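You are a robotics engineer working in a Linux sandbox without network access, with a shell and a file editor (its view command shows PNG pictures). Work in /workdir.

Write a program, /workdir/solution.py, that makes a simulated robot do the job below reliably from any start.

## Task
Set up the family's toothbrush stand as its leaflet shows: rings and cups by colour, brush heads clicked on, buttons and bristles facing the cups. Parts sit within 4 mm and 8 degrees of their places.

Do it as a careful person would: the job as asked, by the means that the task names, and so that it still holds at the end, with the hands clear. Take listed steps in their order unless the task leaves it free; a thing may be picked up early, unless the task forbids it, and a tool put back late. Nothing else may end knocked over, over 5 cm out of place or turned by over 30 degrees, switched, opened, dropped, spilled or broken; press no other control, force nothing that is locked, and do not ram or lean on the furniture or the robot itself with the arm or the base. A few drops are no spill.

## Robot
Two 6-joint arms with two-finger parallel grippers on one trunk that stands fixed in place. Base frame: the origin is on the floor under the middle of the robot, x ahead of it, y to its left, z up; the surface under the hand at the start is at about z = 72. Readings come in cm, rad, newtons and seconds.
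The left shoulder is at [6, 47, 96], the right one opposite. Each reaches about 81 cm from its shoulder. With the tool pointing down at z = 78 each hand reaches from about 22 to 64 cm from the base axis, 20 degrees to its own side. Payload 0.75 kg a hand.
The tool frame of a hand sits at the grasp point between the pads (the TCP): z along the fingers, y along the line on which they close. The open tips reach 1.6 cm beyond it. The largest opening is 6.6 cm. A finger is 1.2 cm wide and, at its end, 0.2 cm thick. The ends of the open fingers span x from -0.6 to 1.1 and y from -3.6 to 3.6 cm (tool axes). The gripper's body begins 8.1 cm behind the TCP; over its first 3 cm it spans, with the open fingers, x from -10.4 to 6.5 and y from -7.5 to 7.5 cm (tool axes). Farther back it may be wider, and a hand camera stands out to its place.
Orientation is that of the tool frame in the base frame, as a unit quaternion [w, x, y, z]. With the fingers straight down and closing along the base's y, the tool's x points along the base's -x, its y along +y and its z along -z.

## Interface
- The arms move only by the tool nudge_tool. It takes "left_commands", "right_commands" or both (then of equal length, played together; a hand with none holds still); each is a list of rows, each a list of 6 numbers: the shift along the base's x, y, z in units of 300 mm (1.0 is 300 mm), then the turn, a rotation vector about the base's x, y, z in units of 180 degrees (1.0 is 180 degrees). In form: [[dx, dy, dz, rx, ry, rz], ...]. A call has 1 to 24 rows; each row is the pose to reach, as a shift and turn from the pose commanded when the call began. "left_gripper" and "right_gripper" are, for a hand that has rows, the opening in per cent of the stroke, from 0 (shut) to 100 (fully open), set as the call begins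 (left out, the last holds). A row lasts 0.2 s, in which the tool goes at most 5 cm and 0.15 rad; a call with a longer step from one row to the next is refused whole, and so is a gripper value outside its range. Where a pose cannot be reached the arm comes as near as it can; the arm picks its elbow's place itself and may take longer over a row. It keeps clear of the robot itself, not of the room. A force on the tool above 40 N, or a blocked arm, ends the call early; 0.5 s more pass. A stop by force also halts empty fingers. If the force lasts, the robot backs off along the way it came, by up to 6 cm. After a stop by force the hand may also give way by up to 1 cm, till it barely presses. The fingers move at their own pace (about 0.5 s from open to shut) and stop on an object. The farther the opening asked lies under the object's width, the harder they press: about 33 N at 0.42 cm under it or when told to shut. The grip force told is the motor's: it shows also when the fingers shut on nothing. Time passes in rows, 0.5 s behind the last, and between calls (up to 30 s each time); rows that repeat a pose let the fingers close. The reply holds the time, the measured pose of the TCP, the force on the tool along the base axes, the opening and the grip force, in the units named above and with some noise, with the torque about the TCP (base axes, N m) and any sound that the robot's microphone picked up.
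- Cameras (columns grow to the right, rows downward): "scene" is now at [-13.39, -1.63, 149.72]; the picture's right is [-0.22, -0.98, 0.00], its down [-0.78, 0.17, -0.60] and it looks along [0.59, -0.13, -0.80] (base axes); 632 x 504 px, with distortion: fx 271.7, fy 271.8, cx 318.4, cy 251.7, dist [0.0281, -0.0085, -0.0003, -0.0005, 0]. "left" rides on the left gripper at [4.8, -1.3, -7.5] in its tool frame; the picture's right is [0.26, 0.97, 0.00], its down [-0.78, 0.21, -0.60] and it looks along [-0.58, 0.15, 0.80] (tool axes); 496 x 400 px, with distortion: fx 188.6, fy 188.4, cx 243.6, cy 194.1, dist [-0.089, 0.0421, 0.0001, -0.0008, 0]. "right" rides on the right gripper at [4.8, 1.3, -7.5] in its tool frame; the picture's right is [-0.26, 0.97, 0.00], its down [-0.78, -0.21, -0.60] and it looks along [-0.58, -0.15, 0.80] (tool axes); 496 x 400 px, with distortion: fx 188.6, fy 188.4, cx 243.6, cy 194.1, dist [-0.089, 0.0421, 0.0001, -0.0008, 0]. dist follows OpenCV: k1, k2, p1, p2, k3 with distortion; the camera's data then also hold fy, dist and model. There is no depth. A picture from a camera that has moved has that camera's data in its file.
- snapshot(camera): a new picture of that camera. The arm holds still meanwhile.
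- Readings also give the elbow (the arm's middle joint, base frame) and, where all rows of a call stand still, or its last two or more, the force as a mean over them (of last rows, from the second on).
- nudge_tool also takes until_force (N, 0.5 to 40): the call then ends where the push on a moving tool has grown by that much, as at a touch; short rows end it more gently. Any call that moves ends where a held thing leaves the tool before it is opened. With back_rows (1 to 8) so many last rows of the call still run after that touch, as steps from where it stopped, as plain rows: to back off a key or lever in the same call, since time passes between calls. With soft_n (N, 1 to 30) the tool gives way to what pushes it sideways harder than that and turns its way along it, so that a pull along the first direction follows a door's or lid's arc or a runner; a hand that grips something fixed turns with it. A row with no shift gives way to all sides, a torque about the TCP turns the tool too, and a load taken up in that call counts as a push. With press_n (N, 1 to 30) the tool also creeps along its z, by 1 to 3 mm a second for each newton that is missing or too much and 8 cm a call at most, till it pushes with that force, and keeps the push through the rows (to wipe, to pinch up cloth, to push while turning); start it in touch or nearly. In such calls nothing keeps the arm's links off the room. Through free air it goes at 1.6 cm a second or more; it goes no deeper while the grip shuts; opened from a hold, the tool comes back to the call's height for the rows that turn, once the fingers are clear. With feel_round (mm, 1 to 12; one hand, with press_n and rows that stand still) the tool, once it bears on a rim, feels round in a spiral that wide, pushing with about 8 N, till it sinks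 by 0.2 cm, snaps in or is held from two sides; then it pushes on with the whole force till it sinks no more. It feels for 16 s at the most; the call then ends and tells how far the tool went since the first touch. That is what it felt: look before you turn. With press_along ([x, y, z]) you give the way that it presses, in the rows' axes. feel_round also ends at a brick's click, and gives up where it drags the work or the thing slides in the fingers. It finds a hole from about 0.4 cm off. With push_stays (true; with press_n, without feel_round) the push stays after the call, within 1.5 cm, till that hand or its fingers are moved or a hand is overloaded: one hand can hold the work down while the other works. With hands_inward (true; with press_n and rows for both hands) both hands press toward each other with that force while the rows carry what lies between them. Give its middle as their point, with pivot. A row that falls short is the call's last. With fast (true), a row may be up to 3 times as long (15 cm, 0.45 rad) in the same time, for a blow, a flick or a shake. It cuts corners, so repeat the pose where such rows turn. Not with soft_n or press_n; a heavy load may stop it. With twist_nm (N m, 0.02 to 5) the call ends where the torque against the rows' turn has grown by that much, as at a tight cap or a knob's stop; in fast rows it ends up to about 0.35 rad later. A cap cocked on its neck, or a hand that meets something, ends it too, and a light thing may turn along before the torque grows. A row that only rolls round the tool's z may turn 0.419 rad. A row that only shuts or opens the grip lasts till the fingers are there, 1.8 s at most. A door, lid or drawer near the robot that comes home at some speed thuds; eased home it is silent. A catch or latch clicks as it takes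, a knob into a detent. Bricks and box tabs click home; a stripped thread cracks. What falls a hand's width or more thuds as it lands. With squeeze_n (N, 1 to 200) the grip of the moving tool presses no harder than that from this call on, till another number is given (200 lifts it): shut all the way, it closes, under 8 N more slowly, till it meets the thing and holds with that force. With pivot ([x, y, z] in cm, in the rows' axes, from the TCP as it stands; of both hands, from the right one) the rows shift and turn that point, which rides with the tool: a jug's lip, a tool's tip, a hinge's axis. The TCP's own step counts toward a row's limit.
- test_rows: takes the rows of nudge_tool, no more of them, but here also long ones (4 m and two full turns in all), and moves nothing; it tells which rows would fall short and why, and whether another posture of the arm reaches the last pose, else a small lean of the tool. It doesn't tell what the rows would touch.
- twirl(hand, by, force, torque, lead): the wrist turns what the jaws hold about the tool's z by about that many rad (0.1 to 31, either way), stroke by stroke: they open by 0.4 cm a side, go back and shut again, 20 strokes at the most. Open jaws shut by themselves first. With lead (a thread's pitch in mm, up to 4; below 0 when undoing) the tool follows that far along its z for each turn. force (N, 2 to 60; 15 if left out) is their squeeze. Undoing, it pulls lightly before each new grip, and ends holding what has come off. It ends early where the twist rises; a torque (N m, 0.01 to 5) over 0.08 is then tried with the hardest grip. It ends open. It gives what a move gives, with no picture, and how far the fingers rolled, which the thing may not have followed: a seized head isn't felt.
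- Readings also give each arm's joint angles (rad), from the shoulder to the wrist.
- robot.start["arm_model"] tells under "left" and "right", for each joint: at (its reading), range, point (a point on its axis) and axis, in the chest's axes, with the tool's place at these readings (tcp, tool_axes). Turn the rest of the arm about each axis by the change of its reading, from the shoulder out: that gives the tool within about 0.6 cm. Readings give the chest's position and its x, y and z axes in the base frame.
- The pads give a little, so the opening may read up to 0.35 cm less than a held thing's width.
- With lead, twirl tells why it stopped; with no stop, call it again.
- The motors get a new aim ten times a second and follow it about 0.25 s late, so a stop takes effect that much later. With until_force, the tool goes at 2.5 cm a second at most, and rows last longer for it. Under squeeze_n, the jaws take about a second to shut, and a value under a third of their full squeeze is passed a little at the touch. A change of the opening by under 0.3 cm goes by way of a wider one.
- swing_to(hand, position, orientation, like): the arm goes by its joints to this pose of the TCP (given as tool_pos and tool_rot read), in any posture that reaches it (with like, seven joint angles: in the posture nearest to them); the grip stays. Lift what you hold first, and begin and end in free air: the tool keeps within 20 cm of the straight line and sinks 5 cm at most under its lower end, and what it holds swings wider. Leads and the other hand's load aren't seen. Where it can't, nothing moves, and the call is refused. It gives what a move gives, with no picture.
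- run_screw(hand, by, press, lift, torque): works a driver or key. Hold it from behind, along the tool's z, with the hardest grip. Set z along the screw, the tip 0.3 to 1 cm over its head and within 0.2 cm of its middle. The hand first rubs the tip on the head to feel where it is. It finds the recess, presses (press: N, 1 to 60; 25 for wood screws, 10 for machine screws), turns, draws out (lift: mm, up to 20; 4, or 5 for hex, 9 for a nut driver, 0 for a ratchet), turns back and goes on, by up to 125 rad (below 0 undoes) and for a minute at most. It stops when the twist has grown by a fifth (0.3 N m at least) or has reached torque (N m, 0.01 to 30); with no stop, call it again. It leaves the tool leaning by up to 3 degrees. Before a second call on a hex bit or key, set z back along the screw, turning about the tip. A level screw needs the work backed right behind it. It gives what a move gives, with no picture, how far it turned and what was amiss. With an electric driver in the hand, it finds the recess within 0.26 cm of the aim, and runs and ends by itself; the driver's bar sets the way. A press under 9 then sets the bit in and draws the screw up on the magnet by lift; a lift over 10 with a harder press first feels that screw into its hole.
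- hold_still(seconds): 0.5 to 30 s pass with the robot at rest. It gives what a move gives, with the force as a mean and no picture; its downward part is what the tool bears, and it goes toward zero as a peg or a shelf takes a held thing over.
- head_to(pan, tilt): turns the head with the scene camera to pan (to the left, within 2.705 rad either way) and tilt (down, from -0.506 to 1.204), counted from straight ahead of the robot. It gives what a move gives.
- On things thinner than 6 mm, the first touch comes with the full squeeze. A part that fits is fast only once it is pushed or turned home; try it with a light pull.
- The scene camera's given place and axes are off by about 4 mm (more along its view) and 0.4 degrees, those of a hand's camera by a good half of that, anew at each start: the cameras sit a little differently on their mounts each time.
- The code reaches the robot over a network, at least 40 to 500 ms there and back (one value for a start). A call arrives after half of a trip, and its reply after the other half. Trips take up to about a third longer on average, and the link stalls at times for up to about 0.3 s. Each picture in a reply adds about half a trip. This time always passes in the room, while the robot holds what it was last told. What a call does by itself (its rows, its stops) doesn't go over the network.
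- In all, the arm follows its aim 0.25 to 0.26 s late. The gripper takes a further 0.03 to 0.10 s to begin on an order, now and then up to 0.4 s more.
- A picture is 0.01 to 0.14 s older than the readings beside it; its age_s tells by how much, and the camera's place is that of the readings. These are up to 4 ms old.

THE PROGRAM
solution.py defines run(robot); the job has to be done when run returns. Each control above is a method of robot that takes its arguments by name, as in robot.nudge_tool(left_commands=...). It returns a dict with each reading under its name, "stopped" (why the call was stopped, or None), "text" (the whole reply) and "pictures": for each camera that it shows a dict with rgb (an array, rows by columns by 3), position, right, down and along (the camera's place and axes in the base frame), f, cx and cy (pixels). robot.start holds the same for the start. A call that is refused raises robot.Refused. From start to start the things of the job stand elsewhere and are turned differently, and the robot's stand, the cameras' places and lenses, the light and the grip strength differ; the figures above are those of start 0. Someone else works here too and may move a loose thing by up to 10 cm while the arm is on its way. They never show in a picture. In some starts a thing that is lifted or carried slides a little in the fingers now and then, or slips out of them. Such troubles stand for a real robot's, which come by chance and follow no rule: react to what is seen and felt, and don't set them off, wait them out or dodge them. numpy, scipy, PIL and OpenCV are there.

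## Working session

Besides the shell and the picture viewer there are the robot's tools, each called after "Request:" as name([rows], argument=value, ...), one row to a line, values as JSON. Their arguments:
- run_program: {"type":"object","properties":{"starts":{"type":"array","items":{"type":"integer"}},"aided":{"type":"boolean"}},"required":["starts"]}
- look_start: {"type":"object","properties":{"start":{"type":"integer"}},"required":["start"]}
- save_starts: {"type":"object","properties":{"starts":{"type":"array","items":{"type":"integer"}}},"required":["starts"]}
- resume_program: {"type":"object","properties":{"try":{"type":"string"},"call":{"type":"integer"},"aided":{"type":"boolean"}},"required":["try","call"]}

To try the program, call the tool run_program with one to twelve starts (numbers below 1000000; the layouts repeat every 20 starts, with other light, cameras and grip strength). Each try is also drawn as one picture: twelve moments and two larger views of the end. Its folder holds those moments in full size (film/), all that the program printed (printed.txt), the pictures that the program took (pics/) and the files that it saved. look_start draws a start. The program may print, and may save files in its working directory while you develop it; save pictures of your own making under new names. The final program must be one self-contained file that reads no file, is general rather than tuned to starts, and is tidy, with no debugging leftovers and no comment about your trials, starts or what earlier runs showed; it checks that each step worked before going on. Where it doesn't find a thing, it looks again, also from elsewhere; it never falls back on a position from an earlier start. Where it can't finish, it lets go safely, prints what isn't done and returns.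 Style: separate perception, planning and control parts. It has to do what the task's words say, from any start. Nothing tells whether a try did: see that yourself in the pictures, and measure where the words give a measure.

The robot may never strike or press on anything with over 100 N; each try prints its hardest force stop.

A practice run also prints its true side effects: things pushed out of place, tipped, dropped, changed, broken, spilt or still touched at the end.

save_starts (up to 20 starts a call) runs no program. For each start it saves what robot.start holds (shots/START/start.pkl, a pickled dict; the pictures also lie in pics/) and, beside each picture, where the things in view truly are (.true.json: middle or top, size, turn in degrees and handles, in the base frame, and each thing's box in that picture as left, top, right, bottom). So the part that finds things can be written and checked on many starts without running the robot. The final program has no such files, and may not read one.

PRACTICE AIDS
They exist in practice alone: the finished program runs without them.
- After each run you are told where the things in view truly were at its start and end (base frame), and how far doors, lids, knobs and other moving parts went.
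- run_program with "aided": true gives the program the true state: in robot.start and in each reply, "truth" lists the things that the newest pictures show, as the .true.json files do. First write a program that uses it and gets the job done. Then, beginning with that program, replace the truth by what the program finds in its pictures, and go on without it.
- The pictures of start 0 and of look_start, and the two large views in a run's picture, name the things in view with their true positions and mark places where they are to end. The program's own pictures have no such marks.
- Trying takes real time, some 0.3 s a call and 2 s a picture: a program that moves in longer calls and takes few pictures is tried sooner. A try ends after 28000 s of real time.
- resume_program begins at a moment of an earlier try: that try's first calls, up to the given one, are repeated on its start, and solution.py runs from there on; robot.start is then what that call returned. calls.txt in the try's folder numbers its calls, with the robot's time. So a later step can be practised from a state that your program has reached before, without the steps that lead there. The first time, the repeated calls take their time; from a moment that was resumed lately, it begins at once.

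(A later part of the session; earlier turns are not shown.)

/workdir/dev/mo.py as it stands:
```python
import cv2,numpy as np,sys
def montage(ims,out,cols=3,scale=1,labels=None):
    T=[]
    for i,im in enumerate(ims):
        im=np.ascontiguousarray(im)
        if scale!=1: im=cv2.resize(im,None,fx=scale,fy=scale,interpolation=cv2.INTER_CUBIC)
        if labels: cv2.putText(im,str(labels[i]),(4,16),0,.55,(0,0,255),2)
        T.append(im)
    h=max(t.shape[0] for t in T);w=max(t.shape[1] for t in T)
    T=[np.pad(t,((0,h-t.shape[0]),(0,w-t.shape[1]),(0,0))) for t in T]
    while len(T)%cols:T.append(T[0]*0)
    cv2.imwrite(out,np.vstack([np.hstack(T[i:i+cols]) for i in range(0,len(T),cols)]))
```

```bash
cd /workdir; cat src/h_task.py
```

```text
# ======================================================================================
# The job
# ======================================================================================

SURVEY = [(58, 15, 98, -90, 40, 180), (63, 24, 100, -55, 45, 180), (47, 19, 98, -60, 45, 180), (41, 24, 100, -40, -15, 45),
          (49, 39, 98, -100, 30, 0), (48, 41, 98, 70, 10, 180), (43, 13, 97, -10, 40, 180), (38, 39, 98, -95, -10, 0),
          (26, 25, 98, 15, 20, 90)]
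PARKED = (30, 42, 100, -35, 10, 0)
STEPS = [(shape, place) for shape in (HANDLE, RING, HEAD, TUBE, CUP) for place in ((0,) if shape is TUBE else (1, 2, 0, 3))]


def misfit(shape, pose, goal):
    """How far a part is from a goal: aside, above, leaning, and turned as far as its symmetry lets that show."""
    offset, period = pose[:3, 3] - goal[:3, 3], rad(GRIPS[shape].symmetry)
    turned = (yaw_of(pose) - yaw_of(goal) + period / 2) % period - period / 2 if period > 1 else 0.0
    return np.linalg.norm(offset[:2]), offset[2], np.arccos(np.clip(pose[:3, 2] @ goal[:3, 2], -1, 1)), turned


def in_place(shape, pose, goal, turn=rad(4.5)):
    aside, above, lean, turned = misfit(shape, pose, goal)
    return aside < 0.32 and abs(above) < 0.3 and lean < rad(12 if shape is RING else 5) and abs(turned) < turn


class Job:
    def __init__(self, robot):
        self.rig, self.world = Rig(robot), World()
        self.arms, self.unsure = self.rig.arms, False
        self.mishaps = (Trouble, robot.Refused)

    # ---- looking

    def look(self, arm=None):
        view = self.rig.look(arm)
        view.screens = [screen for other in self.arms if other is not arm for screen in other.screens(near=bool(arm))]
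        if arm and arm.part:
            arm.part.pose = arm.tool @ arm.in_hand
        return view

    def survey(self, lift=0.0):
        views = [self.look(arm) for arm in self.arms]
        for x, y, z, *turn in SURVEY:
            self.rig.travel({arm: [arm.stance(x, y, z + lift, *turn)] for arm in self.arms})
            views += [self.look(arm) for arm in self.arms]
        self.rig.travel({arm: [arm.stance(*PARKED)] for arm in self.arms})
        return views + [self.look(arm) for arm in self.arms] + [self.look()]

    def get_bearings(self):
        views = self.survey()
        calibration = Calibration([arm.eye for arm in self.arms] + [self.rig.head])
        for view in views:
            calibration.add(view)
        calibration.solve()
        for view in views:
            view.screens = []
        balance_colours(views)
        find_stand(self.world, views)
        find_parts(self.world, views)
        self.world.pins = np.array([p.pose[:3, 3] for p in self.world.known() if p.shape is HEAD]).reshape(-1, 3)
        dump(self, "survey")  #DBG

    def search(self):
        """Looks over the whole table again."""
        for arm in self.arms:
            self.park(arm)
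            self.rig.grip(arm, STROKE)
        views = self.survey(2.0)
        review(self.world, views)
        find_parts(self.world, views)
        self.unsure = False
        dump(self, "search")  #DBG
        return views

    def glance(self, views):
        """Makes sure that no loose part has left its spot."""
        for part in gone(self.world, views):
            self.unsure = True
            raise Trouble(f"the {part} isn't seen where it was")

    # ---- moving

    def go(self, arm, goal):
        """Takes an arm to joint angles round all that is in the way."""
        space = Space(self.world, arm, self.rig.other(arm))
        route = space.route(goal, arm.opening, arm.part and (arm.part.shape, arm.in_hand))
        if route is None:
            raise Trouble(f"no way was found for the {arm.side} arm")
        for corner in route:
            self.rig.travel({arm: [corner]}, pace=1.8 if arm.part else 2.4)

    def over(self, arm, q):
        """The joint angles q, lifted above all that may stand loose on the table."""
        return Space(self.world, arm).raised(q, self.world.stand[2, 3] + 15)

    def park(self, arm):
        if np.abs(arm.joints - arm.stance(*PARKED)).max() > 0.08:
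            self.go(arm, arm.stance(*PARKED))

    def reach(self, arm, tool):
        q = arm.chain.solve(tool)
        if not np.isfinite(q).all():
            raise Trouble("the place is out of reach with this grasp")
        return q

    def watch(self, arm, part, goal):
        """Brings the other arm's camera to where it sees, from the side, how the held part meets its place."""
        other = self.rig.other(arm)
        focus = goal[:3, 3] + UP * GRIPS[part.shape].depth
        space = Space(self.world, other, arm)
        space.avoid(np.c_[part.cloud, np.zeros(len(part.cloud))][::8])
        space.avoid(Hand(goal @ inverse(arm.in_hand), STROKE).balls())
        toward = apply(arm.tool, arm.eye.seat[:3, 3]) - focus
        points = np.vstack([circle(focus + UP * z, part.shape.radius, 8)[0] for z in (0.1, 1.2)])
        screens = [Hand(arm.tool, arm.opening)] + self.world.known(part, self.bearer(part))
        if other.opening < STROKE - 0.3:
            self.rig.grip(other, STROKE)
        for q in plan_watch(space, focus, np.arctan2(toward[1], toward[0]), points, screens)[:3]:
            route = space.route(q, STROKE)
            if route:
                for corner in route:
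                    self.rig.travel({other: [corner]})
                return [arm, other]
        return [arm]

    def bearer(self, part):
        return self.world.seated(HANDLE, part.place) if part.shape in (RING, HEAD) else None

    # ---- picking

    def pick(self, plan):
        arm, part, access, world = plan.arm, plan.part, plan.pick, self.world
        self.park(self.rig.other(arm))
        ready = self.reach(arm, shifted(part.pose @ access.grasp, access.away))
        self.go(arm, self.over(arm, ready))
        self.rig.grip(arm, access.opening)
        self.glance([self.look(arm), self.look()])
        self.go(arm, ready)
        fit = locate(world, part, part.pose, [self.look(arm)], 0.25)
        aside, _, lean, turned = misfit(part.shape, fit.pose, part.pose)
        print("   seen %.2f mark %.2f n %d" % (fit.support, fit.mark, fit.count), (fit.pose - part.pose)[:3, 3].round(2), "lean %.1f turn %.1f" % (np.degrees(lean), np.degrees(turned)))  #DBG
        if fit.support < 0.35 or aside > 0.8 or lean > 0.25 or abs(turned) > 0.3:
            self.unsure = True
            raise Trouble(f"the {part} isn't where it was")
        part.pose = fit.pose @ upright((0, 0, 0), -turned * (part.shape is not TUBE))
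        tool = shifted(part.pose @ access.grasp, -UP * 0.15 * (part.shape is RING))
        self.rig.straight(arm, shifted(tool, access.away * 0.25))
        self.rig.straight(arm, tool, 0.5, free=False)
        if np.linalg.norm(difference(tool, arm.tool)[:3]) > 0.2:
            self.rig.straight(arm, tool, 0.5, free=False)
        in_hand = inverse(arm.tool) @ part.pose
        in_hand[1, 3] = inverse(access.grasp)[1, 3]
        print("   at grasp", (difference(tool, arm.tool)[:3] * 10).round(1))  #DBG
        self.rig.grip(arm, 0, GRIPS[part.shape].squeeze)
        width = width_at(part.shape, access.grasp)
        print("   gripped", arm.opening, round(width, 2), (difference(tool, arm.tool)[:3] * 10).round(1))  #DBG
        if not -0.6 < arm.opening - width < 0.35:
            self.unsure = True
            self.release(arm, access)
            raise Trouble(f"the {part} wasn't gripped")
        arm.part, arm.in_hand = part, in_hand
        self.rig.straight(arm, shifted(arm.tool, UP * LIFT), 0.6)
        self.check_hold(arm, [self.look(arm)])

    def check_hold(self, arm, views):
        """Makes sure that the part is still in the hand, and finds how it lies there."""
        part = arm.part
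        if arm.opening < 0.25:
            raise Trouble(f"the {part} slipped out of the fingers")
        screens = screens_near(self.world, part.pose, part)
        fit = locate_held(part, arm.tool, views, screens)
        if fit.support < 0.42:
            fit = max(fit, locate_held(part, arm.tool, views, screens, 1.0), key=lambda f: f.support - 0.05 * (f is not fit))
        change = difference(inverse(arm.tool) @ fit.pose, arm.in_hand)
        print("   held %.2f n %d spread %.2f" % (fit.support, fit.count, fit.spread), change[:3].round(2), np.degrees(change[3:]).round(1), arm.opening)  #DBG
        if fit.support > 0.33:
            part.pose, arm.in_hand = fit.pose, inverse(arm.tool) @ fit.pose
        if part.shape.mark: print("   mark", [(round(np.degrees(misfit(part.shape, p, part.pose)[3]), 1), round(m, 2)) for p, m in (turn_to_mark(part.shape, part.pose, [fit.aligned(v)], screens, 0.5) for v in views)])  #DBG
        return fit.support > 0.33

    # ---- placing

    def tool_for(self, arm, goal, near):
        """The tool pose that has the held part at the goal, turned as near to the tool pose near as symmetry allows."""
        shape = arm.part.shape
        now = near @ arm.in_hand
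        yaw = yaw_of(inverse(goal) @ now) - misfit(shape, now, goal)[3]
        return goal @ upright((0, 0, 0), yaw) @ inverse(arm.in_hand)

    def set_down(self, plan):
        """Puts the held part on the tray."""
        arm, part, rig = plan.arm, plan.part, self.rig
        self.go(arm, self.reach(arm, shifted(self.tool_for(arm, plan.goal, plan.goal @ plan.place.grasp), UP * 2.5)))
        self.check_hold(arm, [self.look(arm)])
        tool = self.tool_for(arm, plan.goal, arm.tool)
        rig.straight(arm, shifted(tool, UP * 0.5), 0.5)
        rig.straight(arm, shifted(tool, -UP * 0.25), 0.3, free=False)
        self.release(arm, plan.place)
        fit = locate(self.world, part, plan.goal, [self.look(arm)])
        print("   staged %.2f" % fit.support, (fit.pose - plan.goal)[:3, 3].round(2))  #DBG
        part.pose, self.unsure = fit.pose, self.unsure or fit.support < 0.38

    def align(self, arm, goal, watchers, hover):
        """Holds the part straight over its place, as the cameras see both; gives that place."""
        part = arm.part
        for _ in range(4):
            views = [self.look(watcher) for watcher in watchers]
            for view in views[1:]:
                view.doubt = 0.25
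            goal, views = locate_goal(self.world, part, views, screens_near(self.world, goal))
            seen = self.check_hold(arm, views)
            aside, above, lean, turned = misfit(part.shape, part.pose, shifted(goal, hover))
            print("   hover aside %.2f above %.2f lean %.1f turn %.1f" % (aside, above, np.degrees(lean), np.degrees(turned)), DEBUG["t"], len(DEBUG["recorder"].log))  #DBG
            if seen and aside < 0.3 and abs(above) < 0.4 and lean < 0.035 and abs(turned) < 0.035:
                return goal
            self.rig.straight(arm, shifted(self.tool_for(arm, goal, arm.tool), hover), 0.5)
        if not seen:
            raise Trouble(f"the {part} isn't seen in the hand")
        return goal

    def insert(self, arm, goal):
        """Lowers the held part into or onto its place; tells whether it got there."""
        part, rig = arm.part, self.rig
        depth, foot, tool = GRIPS[part.shape].depth, arm.in_hand[:3, 3], self.tool_for(arm, goal, arm.tool)

        def left():
            return part.pose[2, 3] - goal[2, 3]

        if part.shape is RING:
            depth = NECK_TOP - SHOULDER
            rig.straight(arm, shifted(tool, UP * (depth + 0.4)), 0.4)
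            rig.straight(arm, shifted(tool, UP * (depth - 0.7)), 0.3, free=False)
        else:
            rig.glide(arm, foot, goal[:3, 3] + UP * (depth + 0.05))
        entered = depth - 0.33
        if left() > entered:
            rig.shift(arm, [-UP * 0.2, -UP * 0.4])
            print("   again", ((part.pose - goal)[:3, 3] * 10).round(1), arm.force)  #DBG
        if left() > entered and not self.bearer(part):
            rig.wiggle(arm)
            print("   wiggled", ((part.pose - goal)[:3, 3] * 10).round(1), arm.force)  #DBG
        if left() > entered:
            return False
        rig.straight(arm, shifted(arm.tool, -UP * (left() + 0.35)), 0.3, free=False)
        print("   down", ((part.pose - goal)[:3, 3] * 10).round(1), arm.force, DEBUG["t"], len(DEBUG["recorder"].log))  #DBG
        if part.shape is HEAD:
            rig.press(arm, foot, (4, 8, 12, 16, 20, 25))
        return left() < 0.45

    def place(self, plan):
        arm, part, goal, rig = plan.arm, plan.part, plan.goal, self.rig
        hover = UP * GRIPS[part.shape].depth - (-0.7 * UP if part.shape is RING else 1.2 * arm.slant(goal[:3, 3]))
        tool = self.tool_for(arm, goal, goal @ plan.place.grasp)
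        self.go(arm, self.reach(arm, shifted(tool, hover + UP * 1.2)))
        rig.straight(arm, shifted(tool, hover), 0.5)
        watchers = self.watch(arm, part, goal)
        for _ in range(4):
            goal = self.align(arm, goal, watchers, hover)
            if self.insert(arm, goal):
                break
            rig.straight(arm, shifted(arm.tool, UP * (goal[2, 3] + hover[2] - part.pose[2, 3])), 0.5, free=False)
            rig.straight(arm, shifted(self.tool_for(arm, goal, arm.tool), hover), 0.5)
        else:
            raise Trouble(f"the {part} doesn't go into its place")
        self.release(arm, plan.place)
        self.check_seat(part, [self.look(watcher) for watcher in watchers])

    def release(self, arm, access):
        arm.part = None
        self.rig.grip(arm, access.opening)
        self.rig.straight(arm, shifted(arm.tool, access.away))

    def check_seat(self, part, views):
        for view in views:
            view.doubt = 0.2
        screens = screens_near(self.world, part.pose)
        goal, views = locate_goal(self.world, part, views, screens)
        screens.remove(part)
        columns = freedom(0.2, (0.02, 0.02, 0.1 * (part.shape is TUBE)) if part.shape is not RING else (0.1, 0.1, 0))
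        fit = Fit(part.shape, upright(goal[:3, 3], yaw_of(part.pose)), views, columns, screens=screens)
        pose, mark = turn_to_mark(part.shape, fit.pose, [fit.aligned(v) for v in views], screens, 0.6) if part.shape.mark else (fit.pose, 1)
        pose = pose if mark > 0.55 else fit.pose
        aside, above, lean, turned = misfit(part.shape, pose, goal)
        print("   seat %.2f mark %.2f aside %.2f above %.2f lean %.1f turn %.1f" % (fit.support, mark, aside, above, np.degrees(lean), np.degrees(turned)), DEBUG["t"], len(DEBUG["recorder"].log))  #DBG
        part.pose = shifted(pose, (self.world.goal(part.shape, part.place) - goal)[:3, 3])
        part.tries += 1
        if fit.support < 0.3:
            self.unsure = True
            raise Trouble(f"the {part} isn't seen in its place")
        part.seated = in_place(part.shape, pose, goal, rad(9))
        if not part.seated:
            raise Trouble(f"the {part} doesn't sit right")

    # ---- the whole job

    def part_for(self, shape, place):
        """The part for a place; of like parts, those further left go to the places further left."""
        parts = [p for p in self.world.parts if p.shape is shape]
        if not any(p.place == place for p in parts):
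            free = sorted((p for p in self.world.known() if p in parts and p.place is None), key=lambda p: -p.middle[1])
            if not free:
                return None
            rank = sum(all(p.place != i for p in parts) for i in range(place))
            free[min(rank, len(free) - 1)].place = place
        return next(p for p in parts if p.place == place)

    def advance(self, shape, place):
        """Takes the part for one place a move nearer to it."""
        world = self.world
        arm = next((arm for arm in self.arms if arm.part), None)
        if arm:
            self.park(self.rig.other(arm))
            self.check_hold(arm, [self.look(arm)])
            plan = Planner(world, [arm], arm.part).onward(world.goal(shape, place), True)
        else:
            if self.unsure or len(world.known()) < len(world.parts):
                self.search()
            part = self.part_for(shape, place)
            if not part or part.pose is None:
                raise Trouble(f"a {shape.kind} wasn't found")
            plan = Planner(world, self.arms, part).best(world.goal(shape, place))
        if not plan:
            raise Trouble(f"no grasp was found for a {shape.kind}")
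        print(plan.part, place, plan.arm.side, "final" if plan.final else "staged", "%.1f" % plan.cost, plan.pick and angles(plan.part.pose @ plan.pick.grasp), angles(plan.goal @ plan.place.grasp), DEBUG["t"], len(DEBUG["recorder"].log))  #DBG
        if plan.pick:
            self.pick(plan)
        (self.place if plan.final else self.set_down)(plan)
        dump(self, "step")  #DBG

    def recover(self):
        """After a mishap: notes a part that is no longer in the fingers."""
        for arm in self.arms:
            if arm.part:
                self.rig.grip(arm, 0, GRIPS[arm.part.shape].squeeze)
                if arm.opening < 0.25:
                    arm.part.pose = None
                    arm.part = None

    def do(self):
        self.get_bearings()
        for shape, place in STEPS:
            for _ in range(5):
                if self.world.seated(shape, place) or shape in (RING, HEAD) and not self.world.seated(HANDLE, place):
                    break
                try:
                    self.advance(shape, place)
                except self.mishaps as mishap:
                    print(f"Trying again: {mishap}.")
                    print("   at", DEBUG["t"], len(DEBUG["recorder"].log))  #DBG
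                    self.recover()
            if any(arm.part for arm in self.arms): return  #DBG
        for arm in self.arms:
            self.park(arm)


def run(robot):
    Job(robot).do()
```

```bash
cd /workdir; cat dev/dbg.py dev/rec.py dev/lib.py; cat build.py
```

```text
DEBUG = {}
real_print = print


def print(*args):
    with open("log.txt", "a") as file:
        real_print(*args, file=file)


def angles(T):
    return 'h%.0f t%.0f%s' % (np.degrees(np.arctan2(-T[0, 1], T[1, 1])), np.degrees(np.arccos(-T[2, 2])), 'F' if T[2, 0] > .05 else '')


def dump(job, tag):
    import pickle
    w = job.world
    DEBUG.setdefault("dumps", []).append(dict(tag=tag, call=len(DEBUG["recorder"].log), stand=w.stand, tray=w.tray, tray_size=w.tray_size, clutter=w.clutter,
        parts=[(p.pose, p.place, p.seated) for p in w.parts], eyes=[(e.errors, e.gain) for e in [a.eye for a in job.arms] + [job.rig.head]], bias=[a.bias for a in job.arms]))
    pickle.dump(DEBUG["dumps"], open("dumps.pkl", "wb"))


class Recorder:
    def __init__(self, robot):
        self.robot, self.start, self.Refused, self.log = robot, robot.start, robot.Refused, [("start", {}, self.strip(robot.start))]

    def strip(self, reply):
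        return {k: ({c: {**p, "rgb": cv2.imencode(".png", p["rgb"], [cv2.IMWRITE_PNG_COMPRESSION, 1])[1]} for c, p in v.items()} if k == "pictures" else v) for k, v in reply.items()}

    def __getattr__(self, name):
        def call(**args):
            try:
                reply = getattr(self.robot, name)(**args)
            except self.Refused as error:
                self.log.append((name, args, str(error)))
                raise
            self.log.append((name, args, self.strip(reply)))
            return reply
        return call


real_run = run


def run(robot):
    import pickle, traceback
    recorder = Recorder(robot)
    DEBUG["recorder"] = recorder
    try:
        real_run(recorder)
    except Exception:
        print(traceback.format_exc())
    pickle.dump(recorder.log, open("log.pkl", "wb"))
import glob,pickle,sys,time
sys.path.insert(0,'/workdir/dev')
for _f in sorted(glob.glob('/workdir/src/*.py')): exec(compile(open(_f).read(),_f,'exec'))
from mo import montage
DEBUG={}
np.set_printoptions(precision=3,suppress=True,linewidth=170)
def setup(st):
    chest=make_pose(st['chest position'],np.array(st['chest axes']).T)
    chains={s:Chain(st['arm_model'][s],chest) for s in SIDES}
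    eyes={s:Eye(st['pictures'][s],chains[s],chains[s].forward(np.array(st['arm_model'][s]['at'])[Chain.JOINTS])) for s in SIDES}
    eyes['scene']=Eye(st['pictures']['scene'])
    return chains,eyes
def old_views(path,eyes=None):
    L=pickle.load(open(path+'/log.pkl','rb'));V=[]
    for k,s,p,R,r in L:
        if k=='start':
            st=r;last=r;off=p
            if eyes is None: chains,eyes=setup(st)
        if k=='go':last=r
        if k=='snap':
            v=View(r['pictures'][s],eyes[s],None if s=='scene' else np.array(last[s+'_joint angles'])[Chain.JOINTS],last.get(s+'_opening'));v.side=s;V.append(v)
    for s in SIDES:
        W=[v for v in V if v.side==s]
        m=np.percentile([v.rgb.max(2) for v in W],70,axis=0)<85
        for v in W:v.blocked=m
    return st,off,eyes,V
def ortho(v,c,w,h,ppc=60,normal=None):
    """picture resampled on the vertical plane through c facing the camera; returns BGR with cm ticks"""
    c=np.array(c,float);d=v.position-c;d[2]=0;d=unit(d) if normal is None else np.array(normal,float);s=np.cross(UP,d)
    xs=(np.arange(int(w*ppc))-w*ppc/2)/ppc;zs=-(np.arange(int(h*ppc))-h*ppc/2)/ppc
    P=c+xs[None,:,None]*s+zs[:,None,None]*UP
    uv=v.project(P).astype(np.float32);im=cv2.remap(v.rgb[...,::-1].copy(),uv[...,0],uv[...,1],cv2.INTER_CUBIC)
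    for z in np.arange(np.ceil((c[2]-h/2)*2),(c[2]+h/2)*2)/2:
        y=int(round((c[2]+h/2-z)*ppc));cv2.line(im,(0,y),(12,y),(0,0,255))
        if z==int(z):cv2.putText(im,'%d'%z,(14,y+4),0,.4,(0,0,255))
    for x in np.arange(-int(w),int(w)+1)/2:
        u=int(round((x+w/2)*ppc));cv2.line(im,(u,im.shape[0]-(16 if x==0 else 8)),(u,im.shape[0]),(0,0,255))
    return im
def plan(v,c,w,h,ppc=30):
    c=np.array(c,float);ys=-(np.arange(int(w*ppc))-w*ppc/2)/ppc;xs=-(np.arange(int(h*ppc))-h*ppc/2)/ppc
    P=c+ys[None,:,None]*np.array([0,1,0])+xs[:,None,None]*np.array([1,0,0])
    uv=v.project(P).astype(np.float32);im=cv2.remap(v.rgb[...,::-1].copy(),uv[...,0],uv[...,1],cv2.INTER_CUBIC)
    k=1 if w<20 else 2 if w<50 else 5
    for x in np.arange(np.ceil((c[0]-h/2)/k),(c[0]+h/2)/k)*k:
        y=int(round((c[0]+h/2-x)*ppc));cv2.line(im,(0,y),(12,y),(0,0,255));cv2.putText(im,'%d'%x,(14,y+4),0,.4,(0,0,255))
    for x in np.arange(np.ceil((c[1]-w/2)/k),(c[1]+w/2)/k)*k:
        u=int(round((c[1]+w/2-x)*ppc));cv2.line(im,(u,0),(u,10),(0,0,255));cv2.putText(im,'%d'%x,(u-6,22),0,.4,(0,0,255))
    return im
import json
def truth(n):
    f=glob.glob(f'/workdir/shots/{n%20}/pics/*scene*.true.json')[0]
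    return json.load(open(f))['things']
def shape_of(name):
    return HANDLE if 'handle' in name else RING if 'ring' in name else CUP if 'cup' in name else TUBE if 'tube' in name else HEAD
def true_pose(t):
    s=shape_of(t['name']);return upright(np.array(t['centre'])-s.middle,rad(t['yaw']-90))
def overlay(v,items,centre=None,half=None,size=300,margin=1.25):
    """items: (shape,pose); crop around the first"""
    pts=[]
    for s,p in items:
        P,_=s.edges(apply(inverse(p),v.position));pts.append(v.project(apply(p,P)))
    if centre is None:
        q=np.clip(pts[0],0,[v.rgb.shape[1],v.rgb.shape[0]]);centre=(q.min(0)+q.max(0))/2;half=max(10,(q.max(0)-q.min(0)).max()/2*margin)
    k=size/2/half
    M=np.array([[k,0,size/2-k*centre[0]],[0,k,size/2-k*centre[1]]])
    im=cv2.warpAffine(v.rgb[...,::-1].copy(),M,(size,size),flags=cv2.INTER_CUBIC)
    for j,P in enumerate(pts):
        for u in P@M[:,:2].T+M[:,2]:
            if np.abs(u).max()<5000: cv2.circle(im,tuple(np.rint(u*16).astype(int)),12,[(0,0,255),(0,255,0),(255,0,255)][j%3],-1,cv2.LINE_AA,4)
    return im
def plot(series,out,W=1500,H=170):
    ims=[]
    for name,ys in series:
        im=np.full((H,W,3),255,np.uint8);lo=min(y.min() for y in ys);hi=max(y.max() for y in ys)
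        for y,c in zip(ys,[(0,0,255),(255,0,0),(0,160,0),(0,0,0)]):
            P=np.c_[np.linspace(5,W-5,len(y)),H-5-(y-lo)/(hi-lo)*(H-10)].astype(np.int32);cv2.polylines(im,[P],False,c,1,cv2.LINE_AA)
            for p in P:cv2.circle(im,tuple(p),2,c,-1)
        cv2.putText(im,'%s %.1f..%.1f'%(name,lo,hi),(5,15),0,.5,(0,0,0));im[-1]=0;ims.append(im)
    cv2.imwrite(out,np.vstack(ims))
def load(path):
    L=pickle.load(open(path+'/log.pkl','rb'))
    for name,args,r in L:
        if isinstance(r,dict) and 'pictures' in r:
            r['pictures']={k:Lazy(p) for k,p in r['pictures'].items()}
    return L
class Lazy(dict):
    def __getitem__(s,k):
        v=dict.__getitem__(s,k);return cv2.imdecode(v,1) if k=='rgb' else v
def new_views(path,upto=None):
    L=load(path);st=L[0][2];chains,eyes=setup(st);V=[];last=st
    for name,args,r in L[1:upto]:
        if not isinstance(r,dict):continue
        if name=='snapshot':
            s=args['camera']
            v=View(r['pictures'][s],eyes[s],None if s=='scene' else np.array(last[s+'_joint angles'])[Chain.JOINTS],last.get(s+'_opening'));v.side=s;V.append(v)
        else:last=r
    return st,eyes,V
def calibrated(path,upto=None):
    L=load(path);st=L[0][2];arms={s:Arm(s,st) for s in SIDES};head=Eye(st['pictures']['scene']);V=[]
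    for name,args,r in L[1:upto]:
        if not isinstance(r,dict):continue
        if name=='snapshot':
            s=args['camera'];p=r['pictures'][s]
            v=View(p,head) if s=='scene' else View(p,arms[s].eye,arms[s].reading,arms[s].opening);v.side=s;V.append(v)
        else:
            for a in arms.values():a.read(r)
    import os
    eyes=[arms['left'].eye,arms['right'].eye,head]
    if os.path.exists(path+'/cal.npy'):
        e=np.load(path+'/cal.npy')
        for eye,x in zip(eyes,np.split(e,[15,30])):eye.correct(x)
        for v in V:v.update()
    else:
        c=Calibration(eyes)
        for v in V[:19]:c.add(v)
        c.solve();np.save(path+'/cal.npy',np.concatenate([e.errors for e in eyes]))
        for v in V:v.update()
    return st,arms,V
def compare(w,n):
    out=[]
    for t in truth(n):
        c=np.array(t['centre']);sh=shape_of(t['name'])
        P=[p for p in w.known() if p.shape is sh and (p.colour=='pale' or p.colour in t['name'])]
        if not P:out.append('%s MISSING'%t['name']);continue
        def mid(p):
            q=p.cloud;return (q.min(0)+q.max(0))/2 if sh is HEAD else p.middle
        p=min(P,key=lambda p:np.linalg.norm(mid(p)-c));e=(mid(p)-c)*10
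        yaw=np.degrees(wrap(yaw_of(p.pose)-rad(t['yaw']-90)))
        if sh is TUBE:yaw=(yaw+90)%180-90
        out.append('%s%s(%.0f %.0f %.0f%s%s)'%(sh.kind[:2],p.colour[0].upper() if p.colour!='pale' else '',*e,' y%.0f'%yaw if sh in(HANDLE,HEAD,TUBE) else '',' L%.0f'%np.degrees(lean_of(p.pose)) if lean_of(p.pose)>.05 else ''))
    return ' '.join(out)
def top_map(w,k=6):
    im=np.full((70*k,115*k,3),255,np.uint8);f=lambda P:np.c_[(56-P[:,1])*k,(85-P[:,0])*k].astype(int)
    cv2.polylines(im,[f(apply(w.tray,np.array([[1,1,0],[1,-1,0],[-1,-1,0],[-1,1,0]])*np.r_[w.tray_size,0]))],True,(0,0,0))
    C=w.clutter[np.argsort(w.clutter[:,2])]
    for u,z in zip(f(C),C[:,2]):cv2.circle(im,tuple(u),2,tuple(map(int,cv2.applyColorMap(np.uint8([[np.clip((z-72)*11,0,255)]]),cv2.COLORMAP_JET)[0,0])),-1)
    for u in f(apply(w.stand,STAND.creases[0])):im[u[1],u[0]]=0
    for p in w.known():
        for u in f(p.cloud):cv2.circle(im,tuple(u),1,dict(blue=(255,0,0),pink=(200,100,255),green=(0,170,0),yellow=(0,200,220),orange=(0,120,255),pale=(120,120,120))[p.colour],-1)
    return im
def replay(path,k=0):
    """log, arms with the calibration of dump k, world of dump k"""
    L=load(path);st=L[0][2];arms={s:Arm(s,st) for s in SIDES};head=Eye(st['pictures']['scene'])
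    D=pickle.load(open(path+'/dumps.pkl','rb'));d=D[k]
    for eye,(e,g) in zip([arms['left'].eye,arms['right'].eye,head],d['eyes']):eye.correct(e);eye.gain=g
    w=World();w.stand,w.tray,w.tray_size,w.clutter=d['stand'],d['tray'],d['tray_size'],d['clutter']
    for p,(pose,place,seated) in zip(w.parts,d['parts']):p.pose,p.place,p.seated=pose,place,seated
    for a,b in zip(arms.values(),d['bias']):a.bias=b
    return L,arms,head,w
def at(L,arms,i):
    while not isinstance(L[i][2],dict) or 'left_joint angles' not in L[i][2]: i-=1
    for a in arms.values():a.read(L[i][2])
def view_at(L,arms,head,i):
    s=L[i][1]['camera'];p=L[i][2]['pictures'][s];at(L,arms,i)
    return View(p,head) if s=='scene' else View(p,arms[s].eye,arms[s].reading,arms[s].opening)
import glob,sys,re
mode=sys.argv[1] if len(sys.argv)>1 else 'dev'
src=''.join(open(f).read() for f in sorted(glob.glob('/workdir/src/*.py')))
if mode=='final':
    src=''.join(l for l in src.splitlines(True) if '#DBG' not in l)
else:
    src+=open('/workdir/dev/dbg.py').read()
    if mode!='dev': src+=open(mode).read()
    src+=open('/workdir/dev/rec.py').read()
open('/workdir/solution.py','w').write(src);compile(src,'solution.py','exec');print(len(src.splitlines()),'lines')
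```

```bash
cd /workdir; cat dev/t30.py dev/t43.py dev/t56.py dev/crops.py; ls runs | tail -20; ls dev
```

```text
exec(open('/workdir/dev/lib.py').read())
st=pickle.load(open('shots/0/start.pkl','rb'));arms=[Arm(s,st) for s in SIDES]
def true_world(n):
    w=World();T=truth(n);off=np.array([t['centre'] for t in T if 'handle' in t['name']]).mean(0)-[54.75,.875,80.1];off[2]=0
    w.stand=upright(np.array([57.2,.9,75.2])+off);w.tray=w.stand@make_pose((-12.7,0,-2.3));w.tray_size=np.array([16.3,28.4])
    T=T+[dict(name='brush head',centre=np.array([38.4,-9.8,76.7])+off,yaw=-100)]
    for t in T:
        sh=shape_of(t['name']);p=next((p for p in w.parts if p.shape is sh and p.pose is None and (p.colour=='pale' or p.colour in t['name'])),None)
        if p is None:continue
        p.pose=true_pose(t)
        if p.pose[2,3]<71.5:p.pose=shifted(resting(sh,rotation(UP*rad({11:-125,13:-84,14:0}[n]))@rotation([0,np.pi/2,0])),np.r_[t['centre'][:2],72])
        if sh is HANDLE:w.clutter=np.vstack([w.clutter,circle(p.pose[:3,3]+UP*.9,1.7,14)[0]])
    w.clutter=np.vstack([w.clutter,circle(np.array([33,-24.7,73.8])+off,1.9,14)[0],[[66+.2*z,y,72+z]+off for z in range(22) for y in range(-14,16)]])
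    return w
def ang(T):
    z=T[:3,2];return 'h%.0f t%.0f%s'%(np.degrees(np.arctan2(-T[0,1],T[1,1])),np.degrees(np.arccos(-z[2])),'F' if T[2,0]>.05 else '')
if __name__=='__main__':
  for n in map(int,sys.argv[1:]):
    w=true_world(n);out=[];t0=time.time()
    for shape in (HANDLE,RING,HEAD,TUBE,CUP):
        for place in ((0,) if shape is TUBE else (1,2,0,3)):
            for leg in range(3):
                goal=w.goal(shape,place);P=[p for p in w.parts if p.shape is shape and not p.seated and p.place in(None,place)]
                PL=[Planner(w,arms,p) for p in P]
                tr=min(filter(None,[pl.direct(goal) for pl in PL]),key=lambda t:t.cost+.1*np.linalg.norm(t.part.middle-goal[:3,3]),default=None)
                if not tr or tr.cost>9:tr=min(filter(None,[tr,PL[0].staged(goal)]),key=lambda t:t.cost,default=None)
                if not tr:out.append('%s%d NONE'%(shape.kind,place));P[0].pose=goal;P[0].seated=True;P[0].place=place;break
                out.append('%s%d %s%s %.1f'%(shape.kind[:2],place,tr.arm.side[0],'' if tr.final else '*',tr.cost)+(' [%s>%s]'%(ang(tr.part.pose@tr.pick.grasp),ang(tr.goal@tr.place.grasp)) if len(sys.argv)<4 else ''))
                tr.part.pose=tr.goal
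                if tr.final:tr.part.seated=True;tr.part.place=place;break
    print(n,'%.0fs'%(time.time()-t0),' | '.join(out),flush=True)
exec(open('/workdir/dev/lib.py').read())
for r in sys.argv[1:]:
    L,arms,head,w=replay(r);print(r,w.stand[:3,3],np.degrees(yaw_of(w.stand)).round(1),compare(w,int(r.split('start')[1])))
exec(open('/workdir/dev/crops.py').read())
for kind,sh in (('head',HEAD),('handle',HANDLE)):
    C=crops(kind);R=[]
    for c in C:
        p,m=turn_to_mark(sh,c['pose'],[c['v']],(),.5)
        R.append((c['az'],c['el'],c['d'],m,np.degrees(wrap(yaw_of(p)-yaw_of(c['pose']))),np.degrees(lean_of(c['pose']))))
    R=np.array(R);print(kind,len(R))
    for dl,dh in ((0,17),(17,25),(25,35)):
        s=[]
        for a in range(-105,106,15):
            k=(np.abs(R[:,0]-a)<7.5)&(R[:,2]>=dl)&(R[:,2]<dh)&(R[:,3]>.55)
            if k.sum()>1:s.append('%d:%+.1f±%.1f(%d)'%(a,np.median(R[k,4]),1.48*np.median(np.abs(R[k,4]-np.median(R[k,4]))),k.sum()))
        print(dl,' '.join(s))
exec(open('/workdir/dev/lib.py').read())
class E0:pass
def crop_view(c):
    v=View.__new__(View);v.rgb=c['rgb'];v.matrix=c['matrix'];v.distortion=c['dist'];v.focal=c['matrix'][0,0];v.pose=c['cam'];v.position=c['cam'][:3,3]
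    v.blocked=c['blocked'];v.screens=[];v.doubt=.03;v.eye=E0();v.eye.gain=c['gain'];v.eye.chain=True
    sh=HEAD if c['kind']=='head' else HANDLE
    d=apply(inverse(c['pose']),v.position)-sh.mark.middle
    c['az']=np.degrees(np.arctan2(d[1],d[0]));c['el']=np.degrees(np.arcsin(d[2]/np.linalg.norm(d)));c['d']=np.linalg.norm(d);c['v']=v
    return c
def crops(kind):
    C=[crop_view(c) for f in sorted(glob.glob('/tmp/crops_*.pkl')) for c in pickle.load(open(f,'rb')) if c['kind']==kind and c['rgb'].size]
    U=[]
    for c in C:
        if not any(u['run']==c['run'] and abs(u['az']-c['az'])<1.5 and abs(u['el']-c['el'])<1.5 and abs(u['d']-c['d'])<1 for u in U):U.append(c)
    return U
def facing(c,sh,half=1.8,n=180):
    eye=apply(inverse(c['pose']),c['v'].position);m=sh.mark.middle
    side=unit(np.cross(UP,eye-m));rise=np.cross(unit(eye-m),side);g=np.linspace(-half,half,n)
    P=m+g[None,:,None]*side-g[:,None,None]*rise
    return eye,P,sample(c['v'].rgb,c['v'].project(apply(c['pose'],P)),cv2.INTER_CUBIC)
011_start13
011_start14
011_start17
011_start3
011_start5
011_start7
011_start9
012_start0
012_start1
012_start2
012_start7
013_start2
014_start2
015_start0
015_start1
015_start10
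015_start2
015_start3
015_start7
016_start0
ba.py
base.py
cal0.pkl
crops.py
dbg.py
exp1.py
exp2.py
exp20.py
exp3.py
exp4.py
exp5.py
fit1.py
fit2.py
lib.py
mo.py
rec.py
t1.py
t10.py
t11.py
t12.py
t13.py
t14.py
t15.py
t16.py
t2.py
t20.py
t21.py
t22.py
t23.py
t24.py
t25.py
t26.py
t27.py
t28.py
t29.py
t3.py
t30.py
t4.py
t40.py
t41.py
t42.py
t43.py
t44.py
t45.py
t46.py
t5.py
t50.py
t51.py
t52.py
t53.py
t54.py
t55.py
t56.py
t57.py
t58.py
t59.py
t6.py
t60.py
t61.py
t7.py
t8.py
t9.py
```

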